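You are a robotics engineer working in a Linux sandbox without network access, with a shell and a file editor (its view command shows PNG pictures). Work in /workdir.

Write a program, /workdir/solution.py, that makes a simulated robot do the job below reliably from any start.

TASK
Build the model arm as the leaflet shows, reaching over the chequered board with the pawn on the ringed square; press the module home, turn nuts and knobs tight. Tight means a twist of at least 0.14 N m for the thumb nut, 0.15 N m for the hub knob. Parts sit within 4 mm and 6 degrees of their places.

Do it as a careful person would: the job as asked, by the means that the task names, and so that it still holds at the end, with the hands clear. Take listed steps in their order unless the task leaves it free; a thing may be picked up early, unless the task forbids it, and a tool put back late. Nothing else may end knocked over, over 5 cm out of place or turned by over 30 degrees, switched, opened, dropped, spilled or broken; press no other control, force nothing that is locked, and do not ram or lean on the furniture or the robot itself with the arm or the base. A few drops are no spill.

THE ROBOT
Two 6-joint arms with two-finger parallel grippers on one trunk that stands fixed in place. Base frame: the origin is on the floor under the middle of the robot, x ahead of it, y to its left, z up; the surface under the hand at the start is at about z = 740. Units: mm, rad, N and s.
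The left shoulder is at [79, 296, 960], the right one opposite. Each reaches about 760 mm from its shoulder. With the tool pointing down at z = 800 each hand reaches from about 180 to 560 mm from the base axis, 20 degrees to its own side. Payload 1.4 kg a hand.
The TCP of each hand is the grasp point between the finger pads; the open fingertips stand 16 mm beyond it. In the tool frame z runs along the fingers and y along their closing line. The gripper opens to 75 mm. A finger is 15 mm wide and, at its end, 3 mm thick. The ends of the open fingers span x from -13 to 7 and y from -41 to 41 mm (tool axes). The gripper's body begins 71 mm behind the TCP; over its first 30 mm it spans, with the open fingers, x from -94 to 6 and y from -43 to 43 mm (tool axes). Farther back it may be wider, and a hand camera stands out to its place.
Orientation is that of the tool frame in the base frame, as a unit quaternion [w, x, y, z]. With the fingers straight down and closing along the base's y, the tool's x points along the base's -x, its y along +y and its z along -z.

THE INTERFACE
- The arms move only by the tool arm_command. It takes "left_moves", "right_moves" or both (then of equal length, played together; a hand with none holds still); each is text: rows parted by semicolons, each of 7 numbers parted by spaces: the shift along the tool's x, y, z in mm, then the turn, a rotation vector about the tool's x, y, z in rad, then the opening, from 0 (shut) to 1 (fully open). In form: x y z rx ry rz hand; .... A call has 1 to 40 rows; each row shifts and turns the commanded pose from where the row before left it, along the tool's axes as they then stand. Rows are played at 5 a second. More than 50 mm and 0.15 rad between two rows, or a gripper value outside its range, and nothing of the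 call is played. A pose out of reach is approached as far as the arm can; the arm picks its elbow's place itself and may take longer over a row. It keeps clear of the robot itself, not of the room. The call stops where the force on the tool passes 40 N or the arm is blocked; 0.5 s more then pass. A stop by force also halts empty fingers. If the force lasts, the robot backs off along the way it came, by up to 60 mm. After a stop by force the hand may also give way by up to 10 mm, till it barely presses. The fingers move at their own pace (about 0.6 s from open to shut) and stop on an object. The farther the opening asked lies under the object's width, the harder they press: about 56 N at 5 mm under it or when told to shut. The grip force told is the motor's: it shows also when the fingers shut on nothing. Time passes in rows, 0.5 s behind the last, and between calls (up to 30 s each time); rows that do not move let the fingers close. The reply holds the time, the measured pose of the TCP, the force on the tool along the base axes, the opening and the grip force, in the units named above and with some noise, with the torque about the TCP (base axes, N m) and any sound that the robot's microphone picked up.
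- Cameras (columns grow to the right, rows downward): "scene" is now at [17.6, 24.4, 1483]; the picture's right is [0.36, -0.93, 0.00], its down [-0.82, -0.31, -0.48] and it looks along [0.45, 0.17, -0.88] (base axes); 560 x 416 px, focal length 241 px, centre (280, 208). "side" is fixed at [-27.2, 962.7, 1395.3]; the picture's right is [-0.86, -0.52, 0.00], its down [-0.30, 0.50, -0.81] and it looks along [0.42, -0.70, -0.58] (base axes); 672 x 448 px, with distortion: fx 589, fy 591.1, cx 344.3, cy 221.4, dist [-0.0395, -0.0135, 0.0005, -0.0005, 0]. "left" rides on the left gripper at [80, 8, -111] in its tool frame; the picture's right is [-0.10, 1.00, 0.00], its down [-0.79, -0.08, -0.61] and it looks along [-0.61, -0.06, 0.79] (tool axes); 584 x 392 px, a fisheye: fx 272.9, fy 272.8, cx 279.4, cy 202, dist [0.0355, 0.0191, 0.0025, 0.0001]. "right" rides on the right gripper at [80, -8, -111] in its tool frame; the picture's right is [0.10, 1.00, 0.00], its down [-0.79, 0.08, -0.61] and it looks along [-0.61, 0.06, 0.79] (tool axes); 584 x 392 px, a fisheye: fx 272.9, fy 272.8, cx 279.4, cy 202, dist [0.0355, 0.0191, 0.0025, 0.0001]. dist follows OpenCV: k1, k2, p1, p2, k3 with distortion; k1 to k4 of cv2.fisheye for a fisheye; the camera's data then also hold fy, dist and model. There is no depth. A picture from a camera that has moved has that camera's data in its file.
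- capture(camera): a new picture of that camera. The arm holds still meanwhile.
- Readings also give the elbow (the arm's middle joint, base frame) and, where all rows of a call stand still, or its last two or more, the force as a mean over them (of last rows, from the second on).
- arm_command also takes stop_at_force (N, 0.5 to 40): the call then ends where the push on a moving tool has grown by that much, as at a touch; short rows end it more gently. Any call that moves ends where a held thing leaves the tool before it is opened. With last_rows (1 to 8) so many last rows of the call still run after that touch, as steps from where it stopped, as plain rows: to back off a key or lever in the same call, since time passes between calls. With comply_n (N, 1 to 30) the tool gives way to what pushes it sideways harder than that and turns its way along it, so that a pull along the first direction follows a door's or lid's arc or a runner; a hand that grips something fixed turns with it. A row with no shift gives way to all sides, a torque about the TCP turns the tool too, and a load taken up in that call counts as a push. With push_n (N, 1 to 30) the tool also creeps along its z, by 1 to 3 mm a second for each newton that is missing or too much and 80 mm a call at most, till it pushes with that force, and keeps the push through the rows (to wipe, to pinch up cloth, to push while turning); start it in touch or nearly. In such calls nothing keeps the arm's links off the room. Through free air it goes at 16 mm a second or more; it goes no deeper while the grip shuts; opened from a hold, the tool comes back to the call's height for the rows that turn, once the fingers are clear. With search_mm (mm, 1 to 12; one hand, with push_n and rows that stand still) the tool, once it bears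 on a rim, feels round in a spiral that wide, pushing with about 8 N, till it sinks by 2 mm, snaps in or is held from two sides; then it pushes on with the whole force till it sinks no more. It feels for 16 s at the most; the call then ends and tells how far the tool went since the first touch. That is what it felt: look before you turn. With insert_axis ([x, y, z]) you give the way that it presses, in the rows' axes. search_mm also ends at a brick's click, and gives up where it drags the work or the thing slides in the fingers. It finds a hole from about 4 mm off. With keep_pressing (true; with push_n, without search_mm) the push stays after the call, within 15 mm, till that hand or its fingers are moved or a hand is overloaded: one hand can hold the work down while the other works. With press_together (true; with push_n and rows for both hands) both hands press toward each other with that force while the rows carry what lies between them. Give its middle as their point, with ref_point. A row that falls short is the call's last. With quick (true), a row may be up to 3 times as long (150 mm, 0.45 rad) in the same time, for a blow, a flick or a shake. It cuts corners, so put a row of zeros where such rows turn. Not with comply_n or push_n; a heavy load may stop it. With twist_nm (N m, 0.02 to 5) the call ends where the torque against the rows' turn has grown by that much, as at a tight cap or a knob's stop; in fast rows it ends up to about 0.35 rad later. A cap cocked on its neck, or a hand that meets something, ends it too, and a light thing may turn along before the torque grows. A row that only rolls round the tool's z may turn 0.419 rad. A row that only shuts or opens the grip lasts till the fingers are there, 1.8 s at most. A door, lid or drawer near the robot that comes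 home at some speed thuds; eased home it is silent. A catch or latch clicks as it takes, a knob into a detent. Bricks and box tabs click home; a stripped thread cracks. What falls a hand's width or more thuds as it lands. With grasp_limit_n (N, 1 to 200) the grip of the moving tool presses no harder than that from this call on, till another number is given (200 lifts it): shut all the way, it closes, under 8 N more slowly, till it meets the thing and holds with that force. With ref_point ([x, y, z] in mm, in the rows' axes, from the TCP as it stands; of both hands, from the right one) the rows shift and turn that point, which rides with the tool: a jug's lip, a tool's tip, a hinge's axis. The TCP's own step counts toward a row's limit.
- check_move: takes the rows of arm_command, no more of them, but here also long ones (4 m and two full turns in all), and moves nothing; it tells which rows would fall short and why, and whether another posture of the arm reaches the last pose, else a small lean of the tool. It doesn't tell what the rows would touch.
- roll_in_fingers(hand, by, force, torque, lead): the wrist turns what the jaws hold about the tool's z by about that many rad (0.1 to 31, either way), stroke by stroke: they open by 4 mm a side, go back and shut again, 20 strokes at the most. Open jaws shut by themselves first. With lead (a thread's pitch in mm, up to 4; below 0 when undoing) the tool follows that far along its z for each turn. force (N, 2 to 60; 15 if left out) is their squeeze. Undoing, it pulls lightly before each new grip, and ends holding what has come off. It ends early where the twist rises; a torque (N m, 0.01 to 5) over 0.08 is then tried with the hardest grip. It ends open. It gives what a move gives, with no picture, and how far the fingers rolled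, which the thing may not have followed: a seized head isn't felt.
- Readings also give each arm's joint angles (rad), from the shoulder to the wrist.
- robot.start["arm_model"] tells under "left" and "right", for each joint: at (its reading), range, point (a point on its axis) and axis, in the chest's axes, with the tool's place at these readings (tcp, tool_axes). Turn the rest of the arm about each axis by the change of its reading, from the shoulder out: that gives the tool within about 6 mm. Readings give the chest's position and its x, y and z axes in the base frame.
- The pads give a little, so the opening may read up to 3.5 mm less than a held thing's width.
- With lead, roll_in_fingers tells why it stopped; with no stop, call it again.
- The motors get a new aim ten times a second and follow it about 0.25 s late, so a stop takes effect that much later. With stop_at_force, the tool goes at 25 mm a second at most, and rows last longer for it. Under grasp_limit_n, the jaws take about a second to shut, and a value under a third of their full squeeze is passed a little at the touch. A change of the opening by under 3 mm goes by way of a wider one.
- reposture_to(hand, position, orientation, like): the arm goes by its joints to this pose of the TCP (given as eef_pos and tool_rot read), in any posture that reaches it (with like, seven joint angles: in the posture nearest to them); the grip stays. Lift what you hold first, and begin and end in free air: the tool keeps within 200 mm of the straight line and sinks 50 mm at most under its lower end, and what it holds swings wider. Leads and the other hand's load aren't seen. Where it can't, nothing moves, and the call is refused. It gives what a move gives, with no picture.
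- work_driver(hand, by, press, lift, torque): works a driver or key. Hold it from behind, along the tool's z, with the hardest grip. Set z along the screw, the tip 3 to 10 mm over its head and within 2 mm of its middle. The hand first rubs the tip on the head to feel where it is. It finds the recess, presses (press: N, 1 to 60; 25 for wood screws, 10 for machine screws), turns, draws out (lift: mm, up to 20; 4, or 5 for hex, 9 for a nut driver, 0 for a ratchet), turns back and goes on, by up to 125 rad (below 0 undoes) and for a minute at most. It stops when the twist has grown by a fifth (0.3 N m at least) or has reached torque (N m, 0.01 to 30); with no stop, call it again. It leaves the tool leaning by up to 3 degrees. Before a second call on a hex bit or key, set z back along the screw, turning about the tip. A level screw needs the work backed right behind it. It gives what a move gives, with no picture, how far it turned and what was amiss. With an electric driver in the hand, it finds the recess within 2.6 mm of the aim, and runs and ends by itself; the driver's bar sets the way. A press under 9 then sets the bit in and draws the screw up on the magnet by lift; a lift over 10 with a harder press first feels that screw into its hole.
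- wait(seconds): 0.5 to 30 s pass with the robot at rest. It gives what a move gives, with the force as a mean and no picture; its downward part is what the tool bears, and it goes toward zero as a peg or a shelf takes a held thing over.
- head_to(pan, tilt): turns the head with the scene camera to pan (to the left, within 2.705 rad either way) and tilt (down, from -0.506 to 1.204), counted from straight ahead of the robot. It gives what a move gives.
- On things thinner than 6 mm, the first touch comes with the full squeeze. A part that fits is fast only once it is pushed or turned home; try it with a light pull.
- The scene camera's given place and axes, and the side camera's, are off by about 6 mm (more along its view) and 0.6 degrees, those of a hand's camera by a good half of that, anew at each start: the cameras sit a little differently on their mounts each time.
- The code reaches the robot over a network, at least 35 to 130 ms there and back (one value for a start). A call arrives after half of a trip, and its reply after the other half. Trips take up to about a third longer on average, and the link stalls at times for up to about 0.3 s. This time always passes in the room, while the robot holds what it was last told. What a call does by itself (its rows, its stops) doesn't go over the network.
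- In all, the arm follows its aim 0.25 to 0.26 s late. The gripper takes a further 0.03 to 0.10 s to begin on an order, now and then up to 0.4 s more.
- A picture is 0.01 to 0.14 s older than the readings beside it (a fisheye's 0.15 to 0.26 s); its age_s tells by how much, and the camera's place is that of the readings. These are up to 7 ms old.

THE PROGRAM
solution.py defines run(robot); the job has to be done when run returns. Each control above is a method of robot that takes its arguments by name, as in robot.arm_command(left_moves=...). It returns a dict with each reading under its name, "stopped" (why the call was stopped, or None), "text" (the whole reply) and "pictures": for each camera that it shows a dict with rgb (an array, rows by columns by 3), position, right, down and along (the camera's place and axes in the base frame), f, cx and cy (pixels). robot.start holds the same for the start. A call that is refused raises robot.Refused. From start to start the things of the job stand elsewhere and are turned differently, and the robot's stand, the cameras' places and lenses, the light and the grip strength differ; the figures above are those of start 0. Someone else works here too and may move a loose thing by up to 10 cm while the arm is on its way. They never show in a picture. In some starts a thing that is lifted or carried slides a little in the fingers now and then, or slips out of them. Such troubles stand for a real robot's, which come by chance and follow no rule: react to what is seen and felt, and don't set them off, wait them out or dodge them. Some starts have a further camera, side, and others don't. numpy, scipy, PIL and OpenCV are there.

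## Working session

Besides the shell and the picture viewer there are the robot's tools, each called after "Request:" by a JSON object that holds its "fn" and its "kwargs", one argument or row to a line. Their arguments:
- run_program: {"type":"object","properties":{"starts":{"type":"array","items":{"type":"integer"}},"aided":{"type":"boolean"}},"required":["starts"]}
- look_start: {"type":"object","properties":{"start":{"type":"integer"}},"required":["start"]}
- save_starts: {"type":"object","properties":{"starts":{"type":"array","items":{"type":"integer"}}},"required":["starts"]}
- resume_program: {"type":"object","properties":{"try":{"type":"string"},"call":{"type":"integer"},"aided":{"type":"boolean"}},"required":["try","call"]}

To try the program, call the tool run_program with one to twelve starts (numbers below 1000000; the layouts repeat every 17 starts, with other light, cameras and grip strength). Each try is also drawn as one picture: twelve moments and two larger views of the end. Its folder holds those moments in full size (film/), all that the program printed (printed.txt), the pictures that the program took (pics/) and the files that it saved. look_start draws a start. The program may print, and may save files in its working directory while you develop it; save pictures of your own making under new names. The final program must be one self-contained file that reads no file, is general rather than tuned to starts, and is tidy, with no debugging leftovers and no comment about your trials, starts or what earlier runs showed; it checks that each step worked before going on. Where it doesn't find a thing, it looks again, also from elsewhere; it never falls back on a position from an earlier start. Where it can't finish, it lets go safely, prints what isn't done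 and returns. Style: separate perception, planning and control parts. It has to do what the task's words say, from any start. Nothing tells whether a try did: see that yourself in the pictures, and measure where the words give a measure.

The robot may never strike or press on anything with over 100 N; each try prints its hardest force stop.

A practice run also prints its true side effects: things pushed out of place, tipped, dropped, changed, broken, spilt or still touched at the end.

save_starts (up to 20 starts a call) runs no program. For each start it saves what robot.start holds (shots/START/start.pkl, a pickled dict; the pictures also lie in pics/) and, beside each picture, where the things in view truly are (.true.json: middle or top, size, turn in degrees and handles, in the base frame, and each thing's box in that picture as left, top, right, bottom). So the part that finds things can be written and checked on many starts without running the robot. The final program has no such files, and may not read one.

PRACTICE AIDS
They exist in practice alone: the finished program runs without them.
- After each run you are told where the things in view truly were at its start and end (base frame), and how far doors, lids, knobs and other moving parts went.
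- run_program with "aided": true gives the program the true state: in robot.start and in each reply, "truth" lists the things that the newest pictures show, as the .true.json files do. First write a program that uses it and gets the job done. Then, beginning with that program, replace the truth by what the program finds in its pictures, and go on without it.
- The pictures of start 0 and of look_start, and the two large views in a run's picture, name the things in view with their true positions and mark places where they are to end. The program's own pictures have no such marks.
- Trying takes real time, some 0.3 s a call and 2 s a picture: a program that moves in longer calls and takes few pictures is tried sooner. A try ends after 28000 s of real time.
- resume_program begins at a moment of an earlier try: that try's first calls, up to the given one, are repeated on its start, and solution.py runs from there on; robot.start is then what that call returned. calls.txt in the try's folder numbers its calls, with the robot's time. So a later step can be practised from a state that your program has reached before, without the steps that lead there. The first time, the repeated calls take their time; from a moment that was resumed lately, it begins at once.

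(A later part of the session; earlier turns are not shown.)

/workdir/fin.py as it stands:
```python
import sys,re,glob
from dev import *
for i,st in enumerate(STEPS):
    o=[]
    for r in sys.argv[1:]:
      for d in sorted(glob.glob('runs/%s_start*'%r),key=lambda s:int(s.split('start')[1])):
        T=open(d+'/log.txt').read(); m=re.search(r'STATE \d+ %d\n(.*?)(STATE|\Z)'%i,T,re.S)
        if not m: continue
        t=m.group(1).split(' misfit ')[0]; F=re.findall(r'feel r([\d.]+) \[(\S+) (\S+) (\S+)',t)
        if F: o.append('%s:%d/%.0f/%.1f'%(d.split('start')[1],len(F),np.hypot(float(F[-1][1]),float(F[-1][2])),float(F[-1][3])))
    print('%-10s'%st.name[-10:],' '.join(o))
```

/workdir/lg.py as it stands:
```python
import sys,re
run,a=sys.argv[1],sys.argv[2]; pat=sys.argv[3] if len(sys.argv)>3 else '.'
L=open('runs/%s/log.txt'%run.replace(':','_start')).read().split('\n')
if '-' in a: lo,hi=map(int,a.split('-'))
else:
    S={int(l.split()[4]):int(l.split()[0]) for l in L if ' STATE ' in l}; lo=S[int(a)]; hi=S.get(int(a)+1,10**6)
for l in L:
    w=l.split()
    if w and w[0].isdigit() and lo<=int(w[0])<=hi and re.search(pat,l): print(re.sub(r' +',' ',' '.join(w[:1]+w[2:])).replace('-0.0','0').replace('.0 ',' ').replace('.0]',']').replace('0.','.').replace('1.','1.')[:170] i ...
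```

Request:
{"fn": "run_program", "kwargs": {
  "starts": [5,13,14,15,16,0,2,4,9,10,28,12],
  "aided": true
}}

```text
start 5: the program ran to its end; ended at 918 s after 444 calls; force stops 0; side effects: arm strap is still touched; picture: runs/021_start5/film.png
truly, at the start (base frame, mm): chequered baseboard middle [551.0, 35.0, 777.0], turned -91.0 degrees; model pawn middle [383.0, 258.0, 752.0], turned -83.0 degrees; driver board middle [377.0, 424.0, 748.0], turned 7.0 degrees; battery pack middle [446.0, 316.0, 749.0], turned 28.0 degrees; shoulder servo middle [391.0, 157.0, 776.0], turned -34.0 degrees; clamp bar middle [447.0, 519.0, 743.0], turned 114.0 degrees; servo horn middle [373.0, 22.0, 748.0], turned -154.0 degrees; upper arm middle [580.0, 416.0, 763.0], turned -173.0 degrees; counterweight middle [395.0, -37.0, 747.0], turned -68.0 degrees; counterweight middle [396.0, -264.0, 747.0], turned -18.0 degrees; elbow servo middle [491.0, -254.0, 776.0], turned -139.0 degrees; servo horn middle [472.0, -163.0, 748.0], turned 148.0 degrees; forearm middle [447.0, -356.0, 749.0], turned -14.0 degrees; finger servo middle [484.0, -461.0, 758.0], turned -73.0 degrees; model gripper middle [583.0, -175.0, 799.0], turned -79.0 degrees; push rod middle [717.0, -6.0, 743.0], turned 99.0 degrees
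truly, at the end (base frame, mm): chequered baseboard middle [551.0, 35.0, 777.0], turned -91.0 degrees; model pawn middle [513.0, -4.0, 772.0], turned 123.0 degrees; driver board middle [501.0, 146.0, 773.0], turned -92.0 degrees; battery pack middle [507.0, 79.0, 769.0], turned 89.0 degrees; shoulder servo middle [601.0, 134.0, 796.0], turned -92.0 degrees; clamp bar middle [312.0, 472.0, 911.0], turned 125.0 degrees; servo horn middle [373.0, 22.0, 748.0], turned -154.0 degrees; upper arm middle [580.0, 416.0, 763.0], turned -173.0 degrees; counterweight middle [395.0, -37.0, 747.0], turned -68.0 degrees; counterweight middle [396.0, -264.0, 747.0], turned -18.0 degrees; elbow servo middle [491.0, -254.0, 776.0], turned -139.0 degrees; servo horn middle [472.0, -163.0, 748.0], turned 148.0 degrees; forearm middle [447.0, -356.0, 749.0], turned -14.0 degrees; finger servo middle [484.0, -461.0, 758.0], turned -73.0 degrees; model gripper middle [583.0, -175.0, 799.0], turned -79.0 degrees; push rod middle [702.0, -9.0, 746.0], turned 102.0 degrees
0:503 1:28 2:28 3:38 4:35 5 FAIL the baseboard is not where it was

start 13: the program ran to its end; ended at 1463 s after 774 calls; force stops 0; side effects: none; picture: runs/021_start13/film.png
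truly, at the start (base frame, mm): chequered baseboard middle [437.0, 80.0, 777.0], turned -90.0 degrees; model pawn middle [343.0, -163.0, 752.0], turned -77.0 degrees; driver board middle [319.0, 496.0, 748.0], turned 17.0 degrees; battery pack middle [535.0, 299.0, 749.0], turned -36.0 degrees; shoulder servo middle [407.0, 548.0, 776.0], turned -36.0 degrees; clamp bar middle [289.0, 315.0, 743.0], turned -48.0 degrees; servo horn middle [312.0, 424.0, 748.0], turned 161.0 degrees; upper arm middle [601.0, 470.0, 763.0], turned -13.0 degrees; counterweight middle [396.0, -145.0, 747.0], turned 128.0 degrees; counterweight middle [272.0, 104.0, 747.0], turned 81.0 degrees; elbow servo middle [294.0, 35.0, 776.0], turned -18.0 degrees; servo horn middle [311.0, -275.0, 748.0], turned -43.0 degrees; forearm middle [436.0, -278.0, 749.0], turned 1.0 degrees; finger servo middle [455.0, -326.0, 758.0], turned 80.0 degrees; model gripper middle [484.0, -203.0, 799.0], turned -103.0 degrees; push rod middle [598.0, 162.0, 743.0], turned 65.0 degrees
truly, at the end (base frame, mm): chequered baseboard middle [437.0, 81.0, 777.0], turned -90.0 degrees; model pawn middle [400.0, 41.0, 772.0], turned -125.0 degrees; driver board middle [385.0, 191.0, 773.0], turned -91.0 degrees; battery pack middle [393.0, 123.0, 769.0], turned -90.0 degrees; shoulder servo middle [485.0, 181.0, 796.0], turned -91.0 degrees; clamp bar middle [485.0, 171.0, 799.0], turned -91.0 degrees; servo horn middle [485.0, 171.0, 811.0], turned 89.0 degrees; upper arm middle [485.0, 137.0, 836.0], turned -90.0 degrees; counterweight middle [484.0, 229.0, 848.0], turned 156.0 degrees; counterweight middle [485.0, 229.0, 833.0], turned -67.0 degrees; elbow servo middle [485.0, 51.0, 857.0], turned -90.0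 degrees; servo horn middle [484.0, 41.0, 872.0], turned 87.0 degrees; forearm middle [465.0, 41.0, 882.0], turned -180.0 degrees; model gripper middle [400.0, 41.0, 865.0], turned -180.0 degrees; push rod middle [463.0, 42.0, 912.0], turned -180.0 degrees; radio module middle [385.0, 183.0, 777.0], turned 89.0 degrees
0:54 1:34 2:29 3:38 4:33 5:36 6:160 7:190 8:36 9:33 10:178 11:34 12:34 13:43 14:50 15:70 16:224 17:43 18:29 19:61

start 14: the program ran to its end; ended at 2006 s after 1126 calls; force stops 0; side effects: none; picture: runs/021_start14/film.png
truly, at the start (base frame, mm): chequered baseboard middle [537.0, 180.0, 777.0], turned -90.0 degrees; model pawn middle [474.0, -87.0, 752.0], turned -179.0 degrees; driver board middle [357.0, 360.0, 748.0], turned -84.0 degrees; battery pack middle [389.0, 253.0, 749.0], turned 15.0 degrees; shoulder servo middle [623.0, 591.0, 776.0], turned -98.0 degrees; clamp bar middle [723.0, 458.0, 743.0], turned -178.0 degrees; servo horn middle [506.0, 401.0, 748.0], turned -13.0 degrees; upper arm middle [483.0, 575.0, 763.0], turned 1.0 degrees; counterweight middle [410.0, -48.0, 747.0], turned -65.0 degrees; counterweight middle [392.0, 129.0, 747.0], turned 22.0 degrees; elbow servo middle [398.0, 19.0, 776.0], turned -150.0 degrees; servo horn middle [358.0, -239.0, 748.0], turned 18.0 degrees; forearm middle [432.0, -213.0, 749.0], turned 83.0 degrees; finger servo middle [324.0, 58.0, 758.0], turned 63.0 degrees; model gripper middle [642.0, -71.0, 799.0], turned -57.0 degrees; push rod middle [667.0, 111.0, 743.0], turned -94.0 degrees
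truly, at the end (base frame, mm): chequered baseboard middle [537.0, 181.0, 777.0], turned -90.0 degrees; model pawn middle [494.0, 142.0, 772.0], turned 174.0 degrees; driver board middle [485.0, 291.0, 773.0], turned -90.0 degrees; battery pack middle [493.0, 223.0, 769.0], turned -90.0 degrees; shoulder servo middle [585.0, 281.0, 796.0], turned -91.0 degrees; clamp bar middle [585.0, 271.0, 799.0], turned 89.0 degrees; servo horn middle [584.0, 271.0, 811.0], turned 92.0 degrees; upper arm middle [587.0, 237.0, 836.0], turned -86.0 degrees; counterweight middle [581.0, 329.0, 848.0], turned -28.0 degrees; counterweight middle [580.0, 330.0, 833.0], turned -6.0 degrees; elbow servo middle [593.0, 152.0, 856.0], turned -87.0 degrees; servo horn middle [594.0, 142.0, 872.0], turned -174.0 degrees; forearm middle [575.0, 139.0, 883.0], turned -173.0 degrees; finger servo middle [324.0, 58.0, 758.0], turned 63.0 degrees; model gripper middle [642.0, -71.0, 799.0], turned -57.0 degrees; push rod middle [486.0, -42.0, 743.0], turned -31.0 degrees
0:207 1:30 2:25 3:43 4:30 5:28 6:293 7:186 8:38 9:383 10:305 11:28 12:28 13:30 14:76 15:89 16 LATE

start 15: the program ran to its end; ended at 1703 s after 946 calls; force stops 0; side effects: none; picture: runs/021_start15/film.png
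truly, at the start (base frame, mm): chequered baseboard middle [481.0, 17.0, 777.0], turned -85.0 degrees; model pawn middle [342.0, -42.0, 752.0], turned 25.0 degrees; driver board middle [344.0, 300.0, 748.0], turned -74.0 degrees; battery pack middle [335.0, -170.0, 749.0], turned 166.0 degrees; shoulder servo middle [536.0, 313.0, 776.0], turned -163.0 degrees; clamp bar middle [672.0, 363.0, 743.0], turned 113.0 degrees; servo horn middle [554.0, 471.0, 748.0], turned -83.0 degrees; upper arm middle [396.0, 392.0, 763.0], turned 178.0 degrees; counterweight middle [470.0, -179.0, 747.0], turned 178.0 degrees; counterweight middle [588.0, -300.0, 747.0], turned -144.0 degrees; elbow servo middle [388.0, -229.0, 776.0], turned 83.0 degrees; servo horn middle [319.0, -261.0, 748.0], turned 31.0 degrees; forearm middle [487.0, -307.0, 749.0], turned 113.0 degrees; finger servo middle [572.0, -444.0, 758.0], turned 4.0 degrees; model gripper middle [591.0, -217.0, 799.0], turned -116.0 degrees; push rod middle [640.0, 29.0, 743.0], turned -112.0 degrees
truly, at the end (base frame, mm): chequered baseboard middle [481.0, 18.0, 777.0], turned -85.0 degrees; model pawn middle [445.0, -26.0, 772.0], turned 71.0 degrees; driver board middle [419.0, 123.0, 773.0], turned -85.0 degrees; battery pack middle [432.0, 55.0, 769.0], turned 95.0 degrees; shoulder servo middle [519.0, 122.0, 796.0], turned -85.0 degrees; clamp bar middle [521.0, 112.0, 799.0], turned 94.0 degrees; servo horn middle [520.0, 112.0, 811.0], turned -176.0 degrees; upper arm middle [524.0, 78.0, 836.0], turned -84.0 degrees; counterweight middle [514.0, 169.0, 833.0], turned -88.0 degrees; counterweight middle [514.0, 170.0, 848.0], turned -154.0 degrees; elbow servo middle [532.0, -7.0, 856.0], turned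 -85.0 degrees; servo horn middle [533.0, -17.0, 872.0], turned 3.0 degrees; forearm middle [515.0, -19.0, 882.0], turned -175.0 degrees; finger servo middle [578.0, -13.0, 900.0], turned 5.0 degrees; model gripper middle [449.0, -24.0, 867.0], turned -175.0 degrees; push rod middle [514.0, -18.0, 912.0], turned -175.0 degrees
0:85 1:39 2:36 3:39 4:32 5:44 6:233 7:180 8:31 9:36 10:179 11:69 12:76 13:48 14:32 15:29 16:332 17:47 18:28 19:55

start 16: the program ran to its end; ended at 1513 s after 855 calls; force stops 0; side effects: none; picture: runs/021_start16/film.png
truly, at the start (base frame, mm): chequered baseboard middle [449.0, 141.0, 777.0], turned -94.0 degrees; model pawn middle [471.0, -50.0, 752.0], turned -20.0 degrees; driver board middle [368.0, 591.0, 748.0], turned -69.0 degrees; battery pack middle [390.0, -119.0, 749.0], turned -174.0 degrees; shoulder servo middle [234.0, 286.0, 776.0], turned 80.0 degrees; clamp bar middle [552.0, 367.0, 743.0], turned 110.0 degrees; servo horn middle [292.0, 323.0, 748.0], turned 73.0 degrees; upper arm middle [512.0, 436.0, 763.0], turned -3.0 degrees; counterweight middle [272.0, 14.0, 747.0], turned 142.0 degrees; counterweight middle [247.0, 105.0, 747.0], turned -114.0 degrees; elbow servo middle [297.0, -120.0, 776.0], turned -10.0 degrees; servo horn middle [445.0, -207.0, 748.0], turned 64.0 degrees; forearm middle [496.0, -339.0, 749.0], turned 92.0 degrees; finger servo middle [505.0, -196.0, 758.0], turned 130.0 degrees; model gripper middle [503.0, -119.0, 799.0], turned -98.0 degrees; push rod middle [584.0, 44.0, 743.0], turned 85.0 degrees
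truly, at the end (base frame, mm): chequered baseboard middle [449.0, 142.0, 777.0], turned -94.0 degrees; model pawn middle [408.0, 102.0, 772.0], turned 126.0 degrees; driver board middle [405.0, 256.0, 773.0], turned -94.0 degrees; battery pack middle [408.0, 187.0, 769.0], turned -94.0 degrees; shoulder servo middle [503.0, 239.0, 796.0], turned -94.0 degrees; clamp bar middle [502.0, 228.0, 799.0], turned 85.0 degrees; servo horn middle [503.0, 229.0, 811.0], turned -5.0 degrees; upper arm middle [500.0, 195.0, 836.0], turned -94.0 degrees; counterweight middle [508.0, 287.0, 848.0], turned -12.0 degrees; counterweight middle [508.0, 287.0, 833.0], turned -134.0 degrees; elbow servo middle [493.0, 109.0, 857.0], turned -94.0 degrees; servo horn middle [492.0, 99.0, 872.0], turned 85.0 degrees; forearm middle [473.0, 100.0, 882.0], turned 177.0 degrees; finger servo middle [536.0, 97.0, 902.0], turned 177.0 degrees; model gripper middle [407.0, 104.0, 865.0], turned -3.0 degrees; push rod middle [471.0, 100.0, 912.0], turned -3.0 degrees
0:140 1:37 2:27 3:36 4:37 5:28 6:148 7:180 8:43 9:30 10:146 11:34 12:35 13:31 14:45 15:73 16:228 17:43 18:60 19:60

start 0: the program ran to its end; ended at 1411 s after 806 calls; force stops 0; side effects: none; picture: runs/021_start0/film.png
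truly, at the start (base frame, mm): chequered baseboard middle [446.0, 176.0, 777.0], turned -88.0 degrees; model pawn middle [247.0, -23.0, 752.0], turned -9.0 degrees; driver board middle [285.0, 490.0, 748.0], turned 112.0 degrees; battery pack middle [390.0, -46.0, 749.0], turned -125.0 degrees; shoulder servo middle [595.0, 500.0, 776.0], turned -128.0 degrees; clamp bar middle [378.0, 456.0, 743.0], turned 53.0 degrees; servo horn middle [622.0, 263.0, 748.0], turned 150.0 degrees; upper arm middle [483.0, 598.0, 763.0], turned -13.0 degrees; counterweight middle [250.0, 63.0, 747.0], turned 172.0 degrees; counterweight middle [296.0, 129.0, 747.0], turned -37.0 degrees; elbow servo middle [292.0, -88.0, 776.0], turned 173.0 degrees; servo horn middle [300.0, -146.0, 748.0], turned 38.0 degrees; forearm middle [417.0, -232.0, 749.0], turned 167.0 degrees; finger servo middle [314.0, -6.0, 758.0], turned -140.0 degrees; model gripper middle [484.0, -74.0, 799.0], turned -84.0 degrees; push rod middle [595.0, -26.0, 743.0], turned -93.0 degrees
truly, at the end (base frame, mm): chequered baseboard middle [446.0, 177.0, 777.0], turned -88.0 degrees; model pawn middle [410.0, 135.0, 772.0], turned -6.0 degrees; driver board middle [389.0, 285.0, 773.0], turned -89.0 degrees; battery pack middle [400.0, 217.0, 769.0], turned -88.0 degrees; shoulder servo middle [489.0, 278.0, 796.0], turned -88.0 degrees; clamp bar middle [489.0, 268.0, 799.0], turned 91.0 degrees; servo horn middle [490.0, 269.0, 811.0], turned 91.0 degrees; upper arm middle [491.0, 234.0, 836.0], turned -87.0 degrees; counterweight middle [487.0, 326.0, 848.0], turned 161.0 degrees; counterweight middle [487.0, 326.0, 833.0], turned -125.0 degrees; elbow servo middle [495.0, 149.0, 857.0], turned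 -87.0 degrees; servo horn middle [495.0, 139.0, 872.0], turned -88.0 degrees; forearm middle [476.0, 138.0, 882.0], turned -178.0 degrees; finger servo middle [539.0, 141.0, 901.0], turned 3.0 degrees; model gripper middle [410.0, 136.0, 866.0], turned 2.0 degrees; push rod middle [473.0, 138.0, 912.0], turned 3.0 degrees
0:80 1:25 2:28 3:39 4:30 5:37 6:142 7:180 8:28 9:42 10:177 11:30 12:32 13:32 14:36 15:67 16:179 17:42 18:33 19:101

start 2: the program ran to its end; ended at 1917 s after 1048 calls; force stops 0; side effects: none; picture: runs/021_start2/film.png
truly, at the start (base frame, mm): chequered baseboard middle [490.0, 33.0, 777.0], turned -92.0 degrees; model pawn middle [349.0, 22.0, 752.0], turned -127.0 degrees; driver board middle [341.0, 274.0, 748.0], turned 156.0 degrees; battery pack middle [356.0, -198.0, 749.0], turned 141.0 degrees; shoulder servo middle [660.0, 153.0, 776.0], turned 145.0 degrees; clamp bar middle [534.0, 468.0, 743.0], turned -82.0 degrees; servo horn middle [664.0, 253.0, 748.0], turned 35.0 degrees; upper arm middle [679.0, 389.0, 763.0], turned 169.0 degrees; counterweight middle [536.0, -444.0, 747.0], turned -149.0 degrees; counterweight middle [338.0, -271.0, 747.0], turned -129.0 degrees; elbow servo middle [315.0, -109.0, 776.0], turned -114.0 degrees; servo horn middle [709.0, -168.0, 748.0], turned 48.0 degrees; forearm middle [391.0, -443.0, 749.0], turned 149.0 degrees; finger servo middle [416.0, -251.0, 758.0], turned 109.0 degrees; model gripper middle [560.0, -235.0, 799.0], turned -80.0 degrees; push rod middle [643.0, -4.0, 743.0], turned 78.0 degrees
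truly, at the end (base frame, mm): chequered baseboard middle [491.0, 34.0, 777.0], turned -92.0 degrees; model pawn middle [454.0, -5.0, 772.0], turned -69.0 degrees; driver board middle [442.0, 145.0, 773.0], turned -92.0 degrees; battery pack middle [448.0, 77.0, 769.0], turned 88.0 degrees; shoulder servo middle [541.0, 132.0, 796.0], turned -93.0 degrees; clamp bar middle [542.0, 122.0, 799.0], turned -93.0 degrees; servo horn middle [541.0, 122.0, 811.0], turned -4.0 degrees; upper arm middle [540.0, 88.0, 836.0], turned -92.0 degrees; counterweight middle [543.0, 180.0, 848.0], turned -106.0 degrees; counterweight middle [543.0, 180.0, 833.0], turned 103.0 degrees; elbow servo middle [538.0, 2.0, 856.0], turned -91.0 degrees; servo horn middle [538.0, -8.0, 872.0], turned 86.0 degrees; forearm middle [519.0, -8.0, 882.0], turned 179.0 degrees; finger servo middle [582.0, -10.0, 900.0], turned 179.0 degrees; model gripper middle [452.0, -6.0, 867.0], turned -1.0 degrees; push rod middle [517.0, -9.0, 912.0], turned -2.0 degrees
0:138 1:32 2:35 3:37 4:63 5:34 6:285 7:167 8:32 9:70 10:230 11:97 12:74 13:44 14:43 15:37 16:338 17:41 18:33 19:31

start 4: the program ran to its end; ended at 1434 s after 800 calls; force stops 0; side effects: none; picture: runs/021_start4/film.png
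truly, at the start (base frame, mm): chequered baseboard middle [477.0, 163.0, 777.0], turned -91.0 degrees; model pawn middle [460.0, -191.0, 752.0], turned 63.0 degrees; driver board middle [312.0, 399.0, 748.0], turned -161.0 degrees; battery pack middle [277.0, 22.0, 749.0], turned 114.0 degrees; shoulder servo middle [251.0, 302.0, 776.0], turned -53.0 degrees; clamp bar middle [557.0, 571.0, 743.0], turned 8.0 degrees; servo horn middle [388.0, 380.0, 748.0], turned 141.0 degrees; upper arm middle [338.0, 573.0, 763.0], turned -2.0 degrees; counterweight middle [266.0, -113.0, 747.0], turned 38.0 degrees; counterweight middle [494.0, -118.0, 747.0], turned 173.0 degrees; elbow servo middle [333.0, -71.0, 776.0], turned -68.0 degrees; servo horn middle [433.0, -72.0, 748.0], turned 174.0 degrees; forearm middle [335.0, -230.0, 749.0], turned 3.0 degrees; finger servo middle [386.0, -107.0, 758.0], turned -63.0 degrees; model gripper middle [514.0, -53.0, 799.0], turned -93.0 degrees; push rod middle [479.0, 456.0, 743.0], turned -173.0 degrees
truly, at the end (base frame, mm): chequered baseboard middle [478.0, 164.0, 777.0], turned -92.0 degrees; model pawn middle [439.0, 125.0, 772.0], turned 107.0 degrees; driver board middle [428.0, 275.0, 773.0], turned -92.0 degrees; battery pack middle [434.0, 207.0, 769.0], turned 88.0 degrees; shoulder servo middle [527.0, 263.0, 796.0], turned -92.0 degrees; clamp bar middle [528.0, 253.0, 799.0], turned 87.0 degrees; servo horn middle [527.0, 253.0, 811.0], turned -3.0 degrees; upper arm middle [527.0, 218.0, 836.0], turned -90.0 degrees; counterweight middle [528.0, 310.0, 833.0], turned 52.0 degrees; counterweight middle [528.0, 311.0, 848.0], turned 157.0 degrees; elbow servo middle [525.0, 133.0, 857.0], turned -90.0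 degrees; servo horn middle [525.0, 123.0, 872.0], turned -93.0 degrees; forearm middle [506.0, 123.0, 882.0], turned 179.0 degrees; finger servo middle [568.0, 123.0, 902.0], turned -1.0 degrees; model gripper middle [440.0, 124.0, 865.0], turned 179.0 degrees; push rod middle [503.0, 122.0, 911.0], turned 180.0 degrees
0:55 1:36 2:26 3:35 4:32 5:29 6:163 7:182 8:38 9:32 10:184 11:36 12:30 13:29 14:30 15:70 16:263 17:43 18:27 19:44

start 9: the program ran to its end; ended at 1806 s after 1027 calls; force stops 0; side effects: none; picture: runs/021_start9/film.png
truly, at the start (base frame, mm): chequered baseboard middle [493.0, 36.0, 777.0], turned -88.0 degrees; model pawn middle [359.0, 155.0, 752.0], turned -117.0 degrees; driver board middle [311.0, 282.0, 748.0], turned 113.0 degrees; battery pack middle [306.0, 125.0, 749.0], turned 10.0 degrees; shoulder servo middle [391.0, 240.0, 776.0], turned 65.0 degrees; clamp bar middle [539.0, 297.0, 743.0], turned 137.0 degrees; servo horn middle [647.0, 172.0, 748.0], turned 93.0 degrees; upper arm middle [528.0, 449.0, 763.0], turned -2.0 degrees; counterweight middle [335.0, -117.0, 747.0], turned 159.0 degrees; counterweight middle [386.0, -335.0, 747.0], turned -90.0 degrees; elbow servo middle [462.0, -255.0, 776.0], turned 77.0 degrees; servo horn middle [324.0, 49.0, 748.0], turned 90.0 degrees; forearm middle [428.0, -473.0, 749.0], turned -92.0 degrees; finger servo middle [677.0, -228.0, 758.0], turned -101.0 degrees; model gripper middle [555.0, -208.0, 799.0], turned -78.0 degrees; push rod middle [628.0, 5.0, 743.0], turned -98.0 degrees
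truly, at the end (base frame, mm): chequered baseboard middle [493.0, 38.0, 777.0], turned -88.0 degrees; model pawn middle [460.0, -5.0, 772.0], turned -71.0 degrees; driver board middle [436.0, 145.0, 773.0], turned -88.0 degrees; battery pack middle [447.0, 78.0, 769.0], turned 92.0 degrees; shoulder servo middle [536.0, 140.0, 796.0], turned -88.0 degrees; clamp bar middle [537.0, 130.0, 799.0], turned 91.0 degrees; servo horn middle [536.0, 130.0, 811.0], turned 91.0 degrees; upper arm middle [539.0, 96.0, 836.0], turned -87.0 degrees; counterweight middle [533.0, 188.0, 833.0], turned -112.0 degrees; counterweight middle [533.0, 187.0, 848.0], turned 0.0 degrees; elbow servo middle [543.0, 10.0, 857.0], turned -87.0 degrees; servo horn middle [543.0, 0.0, 872.0], turned 90.0 degrees; forearm middle [524.0, 0.0, 882.0], turned -178.0 degrees; finger servo middle [587.0, 2.0, 902.0], turned 2.0 degrees; model gripper middle [459.0, -3.0, 865.0], turned 2.0 degrees; push rod middle [522.0, 0.0, 912.0], turned -178.0 degrees
0:110 1:46 2:31 3:36 4:32 5:36 6:269 7:191 8:35 9:31 10:224 11:33 12:65 13:46 14:31 15:37 16:373 17:43 18:32 19:50

start 10: the program ran to its end; ended at 1503 s after 821 calls; force stops 0; side effects: none; picture: runs/021_start10/film.png
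truly, at the start (base frame, mm): chequered baseboard middle [437.0, -20.0, 777.0], turned -90.0 degrees; model pawn middle [435.0, -309.0, 752.0], turned 4.0 degrees; driver board middle [374.0, 253.0, 748.0], turned -90.0 degrees; battery pack middle [276.0, -122.0, 749.0], turned 97.0 degrees; shoulder servo middle [603.0, 271.0, 776.0], turned -174.0 degrees; clamp bar middle [486.0, 249.0, 743.0], turned 64.0 degrees; servo horn middle [600.0, 78.0, 748.0], turned -57.0 degrees; upper arm middle [362.0, 414.0, 763.0], turned 126.0 degrees; counterweight middle [389.0, -232.0, 747.0], turned 10.0 degrees; counterweight middle [290.0, 17.0, 747.0], turned 38.0 degrees; elbow servo middle [365.0, -370.0, 776.0], turned 35.0 degrees; servo horn middle [624.0, -16.0, 748.0], turned 24.0 degrees; forearm middle [316.0, -489.0, 749.0], turned 172.0 degrees; finger servo middle [255.0, -319.0, 758.0], turned 52.0 degrees; model gripper middle [505.0, -246.0, 799.0], turned -106.0 degrees; push rod middle [564.0, -59.0, 743.0], turned -89.0 degrees
truly, at the end (base frame, mm): chequered baseboard middle [437.0, -19.0, 777.0], turned -90.0 degrees; model pawn middle [399.0, -59.0, 772.0], turned -164.0 degrees; driver board middle [384.0, 90.0, 773.0], turned -89.0 degrees; battery pack middle [393.0, 23.0, 769.0], turned -90.0 degrees; shoulder servo middle [484.0, 81.0, 796.0], turned -90.0 degrees; clamp bar middle [485.0, 71.0, 799.0], turned 89.0 degrees; servo horn middle [484.0, 71.0, 811.0], turned 0.0 degrees; upper arm middle [485.0, 37.0, 836.0], turned -89.0 degrees; counterweight middle [483.0, 129.0, 848.0], turned 56.0 degrees; counterweight middle [484.0, 129.0, 833.0], turned -96.0 degrees; elbow servo middle [485.0, -49.0, 857.0], turned -89.0 degrees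; servo horn middle [485.0, -59.0, 872.0], turned -1.0 degrees; forearm middle [466.0, -59.0, 882.0], turned -179.0 degrees; finger servo middle [529.0, -58.0, 901.0], turned 1.0 degrees; model gripper middle [400.0, -60.0, 866.0], turned -179.0 degrees; push rod middle [463.0, -59.0, 912.0], turned -179.0 degrees
0:77 1:40 2:24 3:43 4:28 5:33 6:182 7:190 8:33 9:35 10:147 11:32 12:39 13:36 14:102 15:31 16:241 17:52 18:27 19:58

start 28: the program ran to its end; ended at 1587 s after 852 calls; force stops 0; side effects: none; picture: runs/021_start28/film.png
truly, at the start (base frame, mm): chequered baseboard middle [487.0, 130.0, 777.0], turned -90.0 degrees; model pawn middle [359.0, 112.0, 752.0], turned -36.0 degrees; driver board middle [298.0, 418.0, 748.0], turned -3.0 degrees; battery pack middle [327.0, 206.0, 749.0], turned 32.0 degrees; shoulder servo middle [300.0, 509.0, 776.0], turned -157.0 degrees; clamp bar middle [602.0, 351.0, 743.0], turned -122.0 degrees; servo horn middle [536.0, 547.0, 748.0], turned -103.0 degrees; upper arm middle [493.0, 450.0, 763.0], turned 11.0 degrees; counterweight middle [336.0, -94.0, 747.0], turned -34.0 degrees; counterweight middle [312.0, -164.0, 747.0], turned 106.0 degrees; elbow servo middle [306.0, -262.0, 776.0], turned -41.0 degrees; servo horn middle [423.0, -112.0, 748.0], turned -42.0 degrees; forearm middle [397.0, -278.0, 749.0], turned -92.0 degrees; finger servo middle [459.0, -196.0, 758.0], turned 166.0 degrees; model gripper middle [535.0, -130.0, 799.0], turned -92.0 degrees; push rod middle [643.0, 51.0, 743.0], turned 102.0 degrees
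truly, at the end (base frame, mm): chequered baseboard middle [487.0, 131.0, 777.0], turned -90.0 degrees; model pawn middle [450.0, 89.0, 772.0], turned -130.0 degrees; driver board middle [434.0, 240.0, 773.0], turned -91.0 degrees; battery pack middle [443.0, 173.0, 769.0], turned 90.0 degrees; shoulder servo middle [534.0, 231.0, 796.0], turned -91.0 degrees; clamp bar middle [535.0, 221.0, 799.0], turned -91.0 degrees; servo horn middle [535.0, 221.0, 811.0], turned -91.0 degrees; upper arm middle [535.0, 187.0, 836.0], turned -89.0 degrees; counterweight middle [534.0, 279.0, 833.0], turned 55.0 degrees; counterweight middle [534.0, 279.0, 848.0], turned -13.0 degrees; elbow servo middle [536.0, 101.0, 856.0], turned -89.0 degrees; servo horn middle [536.0, 91.0, 872.0], turned 90.0 degrees; forearm middle [517.0, 90.0, 883.0], turned -179.0 degrees; finger servo middle [459.0, -196.0, 758.0], turned 166.0 degrees; model gripper middle [548.0, -83.0, 752.0], turned -12.0 degrees; push rod middle [480.0, 386.0, 743.0], turned 177.0 degrees
0:72 1:27 2:26 3:38 4:29 5:30 6:180 7:183 8:36 9:31 10:165 11:33 12:39 13:70 14:72 15:76 16:241 17 FAIL the part is nowhere to be seen

start 12: the program ran to its end; ended at 1941 s after 1051 calls; force stops 0; side effects: none; picture: runs/021_start12/film.png
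truly, at the start (base frame, mm): chequered baseboard middle [487.0, 80.0, 777.0], turned -90.0 degrees; model pawn middle [301.0, 171.0, 752.0], turned 48.0 degrees; driver board middle [341.0, 432.0, 748.0], turned -112.0 degrees; battery pack middle [337.0, 253.0, 749.0], turned -91.0 degrees; shoulder servo middle [607.0, 371.0, 776.0], turned -16.0 degrees; clamp bar middle [462.0, 333.0, 743.0], turned -136.0 degrees; servo horn middle [577.0, 277.0, 748.0], turned -63.0 degrees; upper arm middle [503.0, 472.0, 763.0], turned 4.0 degrees; counterweight middle [341.0, -34.0, 747.0], turned 75.0 degrees; counterweight middle [524.0, -323.0, 747.0], turned 62.0 degrees; elbow servo middle [475.0, -165.0, 776.0], turned 41.0 degrees; servo horn middle [451.0, -275.0, 748.0], turned -46.0 degrees; forearm middle [328.0, -296.0, 749.0], turned -55.0 degrees; finger servo middle [304.0, 120.0, 758.0], turned -35.0 degrees; model gripper middle [564.0, -177.0, 799.0], turned -68.0 degrees; push rod middle [663.0, 170.0, 743.0], turned 106.0 degrees
truly, at the end (base frame, mm): chequered baseboard middle [487.0, 81.0, 777.0], turned -90.0 degrees; model pawn middle [449.0, 40.0, 772.0], turned -38.0 degrees; driver board middle [433.0, 191.0, 773.0], turned -90.0 degrees; battery pack middle [442.0, 123.0, 769.0], turned -90.0 degrees; shoulder servo middle [533.0, 182.0, 796.0], turned -90.0 degrees; clamp bar middle [534.0, 171.0, 799.0], turned -91.0 degrees; servo horn middle [533.0, 172.0, 811.0], turned -91.0 degrees; upper arm middle [534.0, 137.0, 836.0], turned -88.0 degrees; counterweight middle [531.0, 230.0, 833.0], turned -58.0 degrees; counterweight middle [531.0, 229.0, 848.0], turned 169.0 degrees; elbow servo middle [536.0, 52.0, 857.0], turned -88.0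 degrees; servo horn middle [536.0, 42.0, 872.0], turned -92.0 degrees; forearm middle [517.0, 41.0, 882.0], turned -179.0 degrees; finger servo middle [580.0, 42.0, 901.0], turned 1.0 degrees; model gripper middle [451.0, 41.0, 865.0], turned 0.0 degrees; push rod middle [516.0, 41.0, 912.0], turned -180.0 degrees
0:53 1:25 2:28 3:68 4:29 5:41 6:358 7:214 8:80 9:36 10:213 11:34 12:73 13:71 14:43 15:72 16:346 17:47 18:31 19:29
```

```bash
cd /workdir; grep -H "SETBACK\|FAIL" runs/021*/log.txt | cut -c1-150 | sed 's/runs.021_start//; s/.log.txt//; s/SETBACK //'; python fin.py 021; cat runs/021_start0/printed.txt | tail -5
```

```text
0:38 t74 pawn the part is not where it was
0:736 t1305 push rod there is no free way
0:738 t1310 push rod there is no free way
0:747 t1330 push rod there is no free way
0:749 t1332 push rod there is no free way
0:751 t1335 push rod there is no free way
12:258 t420 first thumb nut the baseboard is not where it was
12:334 t564 first thumb nut the fingers have missed the part
12:351 t586 first thumb nut the fingers have missed the part
12:473 t866 shoulder horn the baseboard is not where it was
13:529 t993 elbow horn the part has moved
14:486 t892 shoulder horn the part has moved
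14:581 t1054 upper arm the part does not go in
14:665 t1195 upper arm the part does not go in
14:965 t1710 elbow horn the part has moved
16:43 t88 push rod the fingers have missed the part
16:48 t96 push rod the part has moved
2:42 t85 push rod the fingers have missed the part
2:47 t93 push rod the part has moved
2:662 t1189 first counterweight stopped in row 1 (right hand): the held thing left the tool; the commanded pose is now t
2:774 t1396 elbow horn the part has moved
28:545 t1014 elbow horn the part has moved
28:761 t1408 model gripper the part has moved
28:765 t1412 model gripper the baseboard is not where it was
28:777 t1443 model gripper the part has moved
28:789 t1462 model gripper a pose was out of reach
28:805 t1487 model gripper the part is not where it was
28:851 t1580 model gripper the part is nowhere to be seen
28:851 t1580 FAIL model gripper the part is nowhere to be seen
5:198 t507 pawn the part has moved
5:202 t513 pawn the part is not where it was
5:320 t698 clamp bar the baseboard is not where it was
5:343 t739 clamp bar the baseboard is not where it was
5:367 t781 clamp bar the baseboard is not where it was
5:393 t825 clamp bar the baseboard is not where it was
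5:419 t869 clamp bar the baseboard is not where it was
5:443 t912 clamp bar the baseboard is not where it was
5:443 t912 FAIL clamp bar the baseboard is not where it was
9:103 t163 battery the part is not where it was
pawn       0:1/1/-1.1 2:31/2/0.2 4:2/1/0.9 5:3/2/0.8 9:32/2/0.4 10:2/0/-1.1 12:1/1/0.4 13:1/1/-0.5 14:31/1/-1.3 15:3/2/2.7 16:31/1/-1.0 28:2/1/0.1
battery    0:1/1/0.3 2:2/1/1.1 4:4/1/0.4 5:3/1/0.8 9:3/0/0.7 10:2/1/0.5 12:2/1/0.6 13:3/0/0.5 14:3/0/0.6 15:5/1/2.4 16:2/0/0.3 28:3/1/0.8
iver board 0:1/1/0.9 2:2/1/1.2 4:2/1/0.8 5:2/0/-0.4 9:2/1/0.6 10:2/1/0.1 12:2/0/0.2 13:2/1/-0.3 14:1/1/0.2 15:2/1/0.1 16:2/0/-0.1 28:2/1/0.1
module     0:3/1/2.9 2:3/1/2.8 4:4/0/0.6 5:3/0/2.4 9:3/0/2.7 10:5/2/2.2 12:4/1/1.6 13:4/1/1.9 14:4/1/2.4 15:4/1/2.7 16:3/0/2.2 28:3/1/1.4
lder servo 0:3/1/-0.1 2:4/0/1.0 4:3/1/0.9 5:4/0/0.9 9:3/1/0.3 10:3/1/0.4 12:3/1/-0.0 13:5/0/1.0 14:3/1/0.4 15:3/1/0.6 16:3/0/1.1 28:3/1/1.0
clamp bar  0:6/1/1.9 2:5/1/0.5 4:3/1/1.0 5:5/0/0.5 9:8/1/1.0 10:5/1/1.0 12:7/2/1.0 13:5/1/0.4 14:3/1/0.1 15:9/1/1.0 16:3/1/0.6 28:3/0/1.2
 thumb nut 0:5/1/0.2 2:2/1/0.1 4:2/1/0.7 9:2/1/0.1 10:1/0/1.0 12:2/0/1.0 13:4/1/0.1 14:11/1/-0.8 15:6/2/-0.7 16:1/1/0.2 28:1/0/0.2
 thumb nut 0:2/1/-0.5 2:2/1/0.3 4:2/1/-0.2 9:2/1/-0.0 10:2/1/0.6 12:3/2/0.0 13:4/0/-0.0 14:1/1/0.6 15:2/1/0.3 16:2/1/0.8 28:5/0/0.3
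ulder horn 0:4/1/0.8 2:4/2/0.3 4:7/1/0.6 9:6/3/0.7 10:6/1/1.2 12:11/1/-0.7 13:7/1/0.3 14:5/1/1.1 15:3/1/0.3 16:9/1/0.8 28:7/1/1.6
upper arm  0:7/1/0.8 2:5/1/0.0 4:3/1/0.6 9:3/1/0.8 10:3/1/0.4 12:3/2/0.1 13:3/1/-0.2 14:98/3/0.7 15:5/1/0.6 16:3/1/-0.0 28:3/1/0.3
ulder knob 0:5/2/0.1 2:6/1/0.0 4:6/0/0.2 9:5/2/0.2 10:2/0/0.5 12:6/2/1.1 13:6/0/0.4 14:14/1/2.0 15:2/0/-0.2 16:3/1/0.6 28:6/0/0.3
nterweight 0:4/1/0.8 2:7/1/0.9 4:5/1/0.0 9:7/0/0.2 10:5/0/-1.1 12:4/0/0.8 13:5/1/0.7 14:3/1/0.9 15:5/1/0.6 16:5/1/0.6 28:7/1/-0.2
nterweight 0:4/1/0.9 2:7/1/1.5 4:3/0/0.2 9:4/1/0.9 10:5/2/0.5 12:7/1/0.9 13:3/1/-0.4 14:3/1/0.5 15:6/1/0.7 16:5/1/0.8 28:4/1/1.0
lbow servo 0:4/1/0.4 2:6/1/0.3 4:3/1/0.1 9:5/4/2.6 10:5/1/1.0 12:4/1/0.2 13:7/4/2.4 14:3/1/0.1 15:7/2/1.0 16:4/0/0.3 28:5/0/1.0
elbow horn 0:3/1/-1.0 2:8/1/0.1 4:5/0/-1.2 9:5/1/1.2 10:25/1/0.5 12:5/3/2.1 13:4/0/-1.0 14:5/1/0.4 15:4/0/-0.6 16:7/2/1.2 28:14/0/-0.7
forearm    0:4/1/0.1 2:4/2/0.1 4:4/0/0.2 9:3/0/0.7 10:2/0/0.3 12:7/2/-0.2 13:3/0/0.6 14:10/1/0.8 15:3/1/-0.6 16:6/1/0.5 28:4/1/-0.4
elbow knob 0:3/1/-0.4 2:2/0/-0.5 4:2/0/0.8 9:1/0/0.9 10:2/1/-0.2 12:3/1/0.9 13:1/0/0.6 14:3/1/1.1 15:7/2/-0.4 16:3/2/0.9 28:2/1/-0.7
el gripper 0:11/1/0.6 2:10/1/-0.1 4:11/2/0.9 9:8/3/-1.3 10:13/1/0.8 12:7/1/-0.5 13:7/4/0.8 15:13/2/-1.9 16:7/2/-0.1 28:5/9/51.0
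nger servo 0:2/1/0.0 2:2/2/-0.3 4:2/2/-0.3 9:3/3/-1.0 10:2/2/0.3 12:2/1/-1.2 13:2/0/-0.3 15:2/1/-0.1 16:3/2/-0.1
push rod   0:15/1/2.3 2:4/3/1.4 4:2/1/1.1 9:2/1/-0.1 10:4/0/1.4 12:2/2/0.8 13:5/2/1.0 15:7/2/2.9 16:13/2/1.6
0:80 1:25 2:28 3:39 4:30 5:37 6:142 7:180 8:28 9:42 10:177 11:30 12:32 13:32 14:36 15:67 16:179 17:42 18:33 19:101
```

View /workdir/runs/021_start28/film.png

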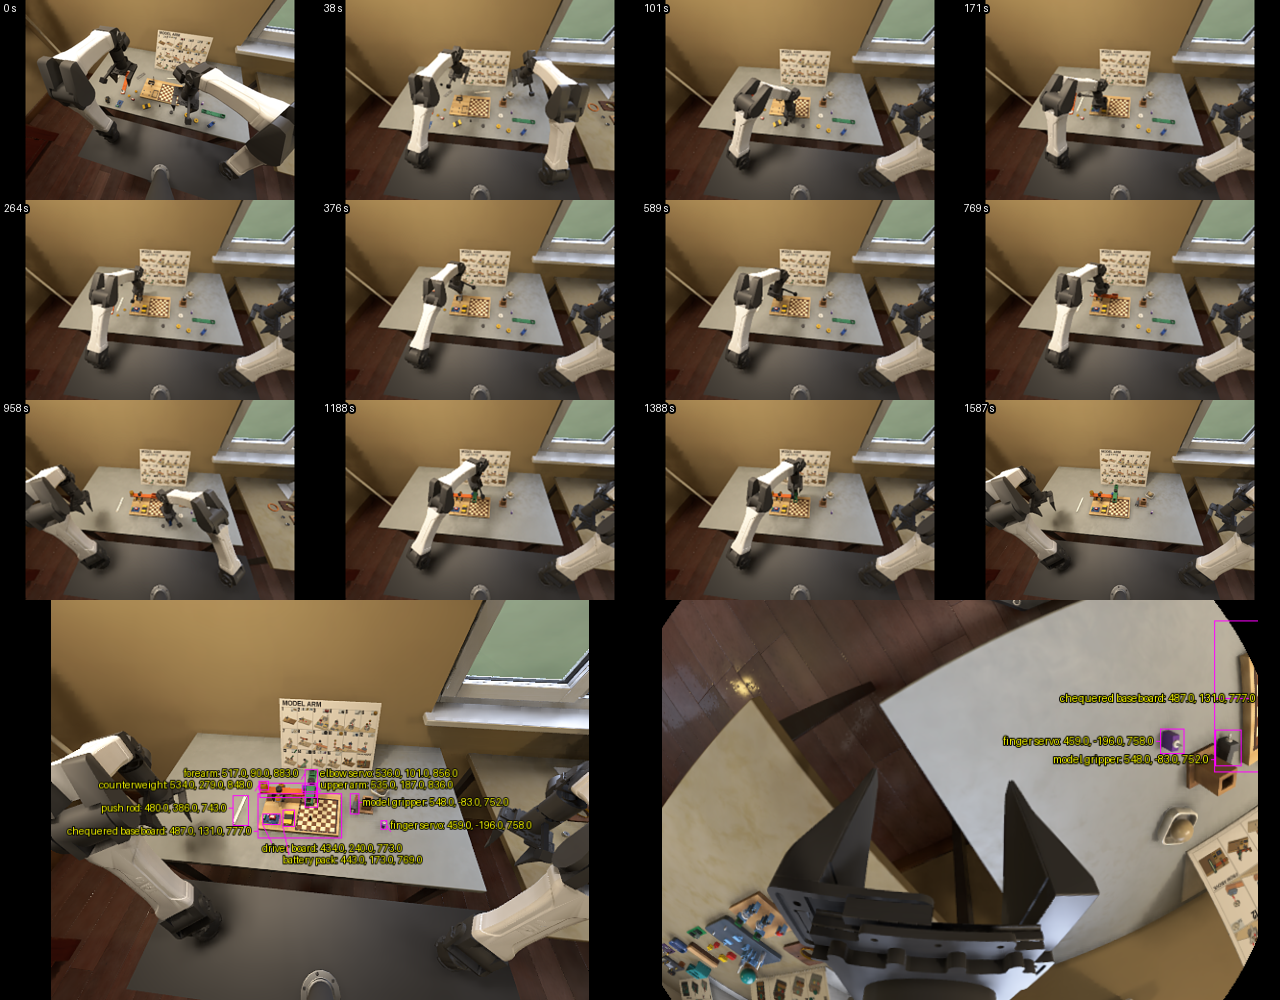

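```bash
cd /workdir; python lg.py 021:28 755-800 'see|SET|feel|==|TEXT|UPSET|line|truth' | cut -c1-150; python lg.py 021:28 540-556 'see|SET|UPSET'
```

```text
758 see baseboard .91/.91 n363 s1 [.1 -.3 -.1 -0 0 -.1]
758 see forearm .79/.79 n358 s2 [-.6 -0 .1 0 -.1 .5]
758 truth forearm err [-1.3 -.1 .4 -.5] in board [40 30 143] yaw -89 tilt 0 board [487, 131] -90
758 == model gripper [('right', (2.2), (0, 0, 'y', 22, 78.5, 0, 0, .0), 45)]
761 see baseboard .39/.71 n969 s27 [-4.2 -2.8 1.6 .3 -.1 -.1] [15.5 1.9 8.1 .7 -1.4 -0]
761 UPSET baseboard
761 see stand .79/.79 n229 s31 [11 -2.2 2.9 -.3 -.4 .5]
761 UPSET stand
761 see model gripper .72/.73 n196 s7 [9.1 .2 .5 .8 -.7 -.1]
761 SETBACK model gripper the part has moved
763 == model gripper [('right', (2.6), (0, 0, 'y', 22, 78.5, 0, 0, .0), 45)]
765 see baseboard .16/.34 n1010 s5 [.6 -1.3 -.1 0 .1 0] [-6.4 10.1 .1 -.1 -.1 -1.7]
765 SETBACK model gripper the baseboard is not where it was
772 see baseboard .84/.84 n962 s3 [-7.4 -1.9 -.2 0 -.2 -.1]
775 see baseboard .78/.78 n589 s3 [-.5 .7 -.4 .2 .1 -.1]
775 == model gripper [('right', (2.4), (0, 0, 'y', 22, 78.5, 0, 0, .0), 45)]
777 see baseboard .68/.32 n1083 s65 [-2.1 -5.1 -7.1 -.5 .6 .3]
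777 see stand .27/.81 n181 s15 [-2.4 -1.7 -.8 .2 .1 .1] [-9.8 -1.9 -.6 .1 .3 .4]
777 UPSET stand
777 see model gripper .39/.67 n189 s10 [.4 -.8 -1.3 .6 -.7 -.1] [-8.3 -3.2 -.5 .1 .1 -2.1]
777 UPSET model gripper
777 SETBACK model gripper the part has moved
779 == model gripper [('right', (2.3), (0, 0, 'y', 22, 78.5, 0, 0, .0), 45)]
781 see baseboard .75/.76 n1044 s14 [-1.1 -.1 -.4 .2 .5 -.1]
781 see stand .85/.85 n223 s3 [-.3 -.4 .2 .1 .2 -.2]
781 see model gripper .67/.72 n164 s5 [-.2 1.1 -.5 -0 -.2 1.2] [-1.3 1.7 -.5 .2 .4 2.8]
788 see baseboard .70/.71 n247 s2 [.1 1.8 .4 .2 -.1 -0]
788 see forearm .49/.53 n332 s6 [-.6 .1 -.5 0 -.1 -.2] [-3.2 .2 -.3 -.2 -1.5 -.3]
788 see model gripper .54/.65 n149 s6 [-.7 1 -1.7 .6 1.7 -.3] [10 3.5 -3.3 2 -2.2 .7]
788 UPSET model gripper
788 truth model gripper err [4.8 1 -1.6 -.6] in board [66 -34 222] yaw -88 tilt 3 board [487, 131] -90
789 TEXT right hand out of reach, approached as far as the arm can: row 2 (row 2: the arm can't take that pose from this posture; short by 4 mm and 0 
789 SETBACK model gripper a pose was out of reach
793 line [-.7 .8 5.8 -.1 .1 .1]
794 line [-1 1.2 3.7 -.1 .3 .1]
795 line [-.3 -.7 3.2 -.1 .2 .1]
796 feel r0 [.3 -.3 50.5 0 -.3 .1] 2.11 0 [0 0 0]
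797 feel r0 [.7 1.2 50.5 .5 -.7 -.1] 3.06 0 [.2 -.1 -0]
798 feel r1.5 [.6 2 50.8 .6 -.2 -1.4] 1.08 .8 [.4 .5 -0]
799 feel r2.5 [.5 1.9 50.4 .7 0 -.1] 2.42 1.25 [.7 1.1 0]
800 feel r3.5 [9.1 1.6 51 -.3 -1.2 1.7] 3.38 1.16 [.6 1.9 0]
543 see baseboard .91/.91 n796 s1 [.4 -.6 -.2 -.1 0 -0]
543 see upper arm .81/.81 n240 s2 [.4 0 .5 -.1 -.3 -.1]
543 see elbow servo .72/.72 n305 s2 [-.3 -.6 .5 .2 1.4 -.2]
545 see baseboard .96/.96 n363 s3 [-1.1 .4 .4 .1 -0 .2]
545 see elbow horn .79/.79 n184 s1 [.4 .6 .1 -.1 -.2 9.2]
545 SETBACK elbow horn the part has moved
549 see baseboard .73/.74 n29 s0 [.1 -.1 -.3 -0 -0 0]
549 see elbow horn .78/.78 n183 s1 [-.1 .1 .4 -.2 .1 -0]
556 see baseboard .92/.92 n362 s1 [.1 .7 .1 .1 -0 0]
556 see upper arm .82/.82 n363 s6 [-.4 -.1 .2 .5 .3 -.1]
556 see elbow servo .78/.79 n289 s2 [.3 .3 -.6 .2 -.5 -.1]
556 see elbow horn .76/.76 n149 s1 [-.1 -.1 .5 -.6 .4 -.2]
```

```bash
cd /workdir; python lg.py 021:5 312-345 'see|SET|==|TEXT|UPSET|truth' | cut -c1-150;  python lg.py 021:12 252-270 'see|SET|==|TEXT|UPSET|truth'; cat show.py
```

```text
312 see baseboard .00/.00 n0 s0 [0 0 0 0 0 0]
312 see clamp bar .86/.86 n139 s3 [-2.9 -.2 -.5 -.1 .2 -0]
320 see baseboard .17/.18 n774 s0 [.2 -.1 0 0 .1 0]
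320 SETBACK clamp bar the baseboard is not where it was
327 see baseboard .89/.89 n1004 s1 [-6.4 -1.8 0 0 .1 -.5]
334 == clamp bar [('left', (1.1), (0, -22, 'x', 25, 1.2, (.44), 0, .0), 24)]
336 see baseboard .92/.92 n430 s2 [-1.1 .3 -.2 -.1 -0 .1]
336 see clamp bar .81/.81 n139 s2 [.1 -.8 .5 0 .1 -.1]
343 see baseboard .15/.17 n774 s5 [-1.5 .3 .3 -.1 .1 -.1]
343 SETBACK clamp bar the baseboard is not where it was
255 truth board [487, 81, 777] -90 0
258 see baseboard .26/.36 n305 s6 [.4 -2 -.5 -.1 -0 0] [-11.8 -2.4 -.1 -0 -.1 .3]
258 SETBACK first thumb nut the baseboard is not where it was
265 see baseboard .87/.87 n954 s1 [-4.8 4 -.5 -0 -0 -.5]
268 see baseboard .88/.88 n938 s1 [.8 -.2 .4 .1 -.1 -0]
"""show.py RUN out call[:thing] ... : zoomed overlays of the logged fits"""
from dev import *
if os.path.exists("v/show.png"): os.remove("v/show.png")
d='runs/'+sys.argv[1]; start,R=record(d); F=shots(d+'/fits.pkl')
SH={s.name:s.kind.shape for s in STEPS}|{BOARD:BASEBOARD.shape,STAND:STAND_SHAPE}
ims=[]
for a in sys.argv[2:]:
    n,th,*h=a.split(':'); n=int(n)
    c=[c for c in R if c['n']==n][0]; k,p=picture(d,c)
    fs=[f for f in F if f[0]==n]
    f=[f for f in fs if f[1].startswith(th)][-1]
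    v=View(p,f[2]); v.hand=Shape(f[5])
    shapes=[SH[g[1]].at(f[2]@inverse(g[2])@g[3]) for g in fs]
    px=v.project(SH[f[1]].at(f[3]).corners); cc=(px.min(0)+px.max(0))/2; hh=float(h[0]) if h else np.ptp(px,axis=0).max()/2+25
    ims.append(overlay(v,[Shape(edges=np.zeros((0,10)))],size=330,box_=(*cc,hh)))
    ims.append(overlay(v,shapes,joined(shapes),size=330,box_=(*cc,hh)))
rows=[np.vstack(ims[i:i+2]) for i in range(0,len(ims),2)]
cv2.imwrite('v/show.png',np.hstack(rows))
```

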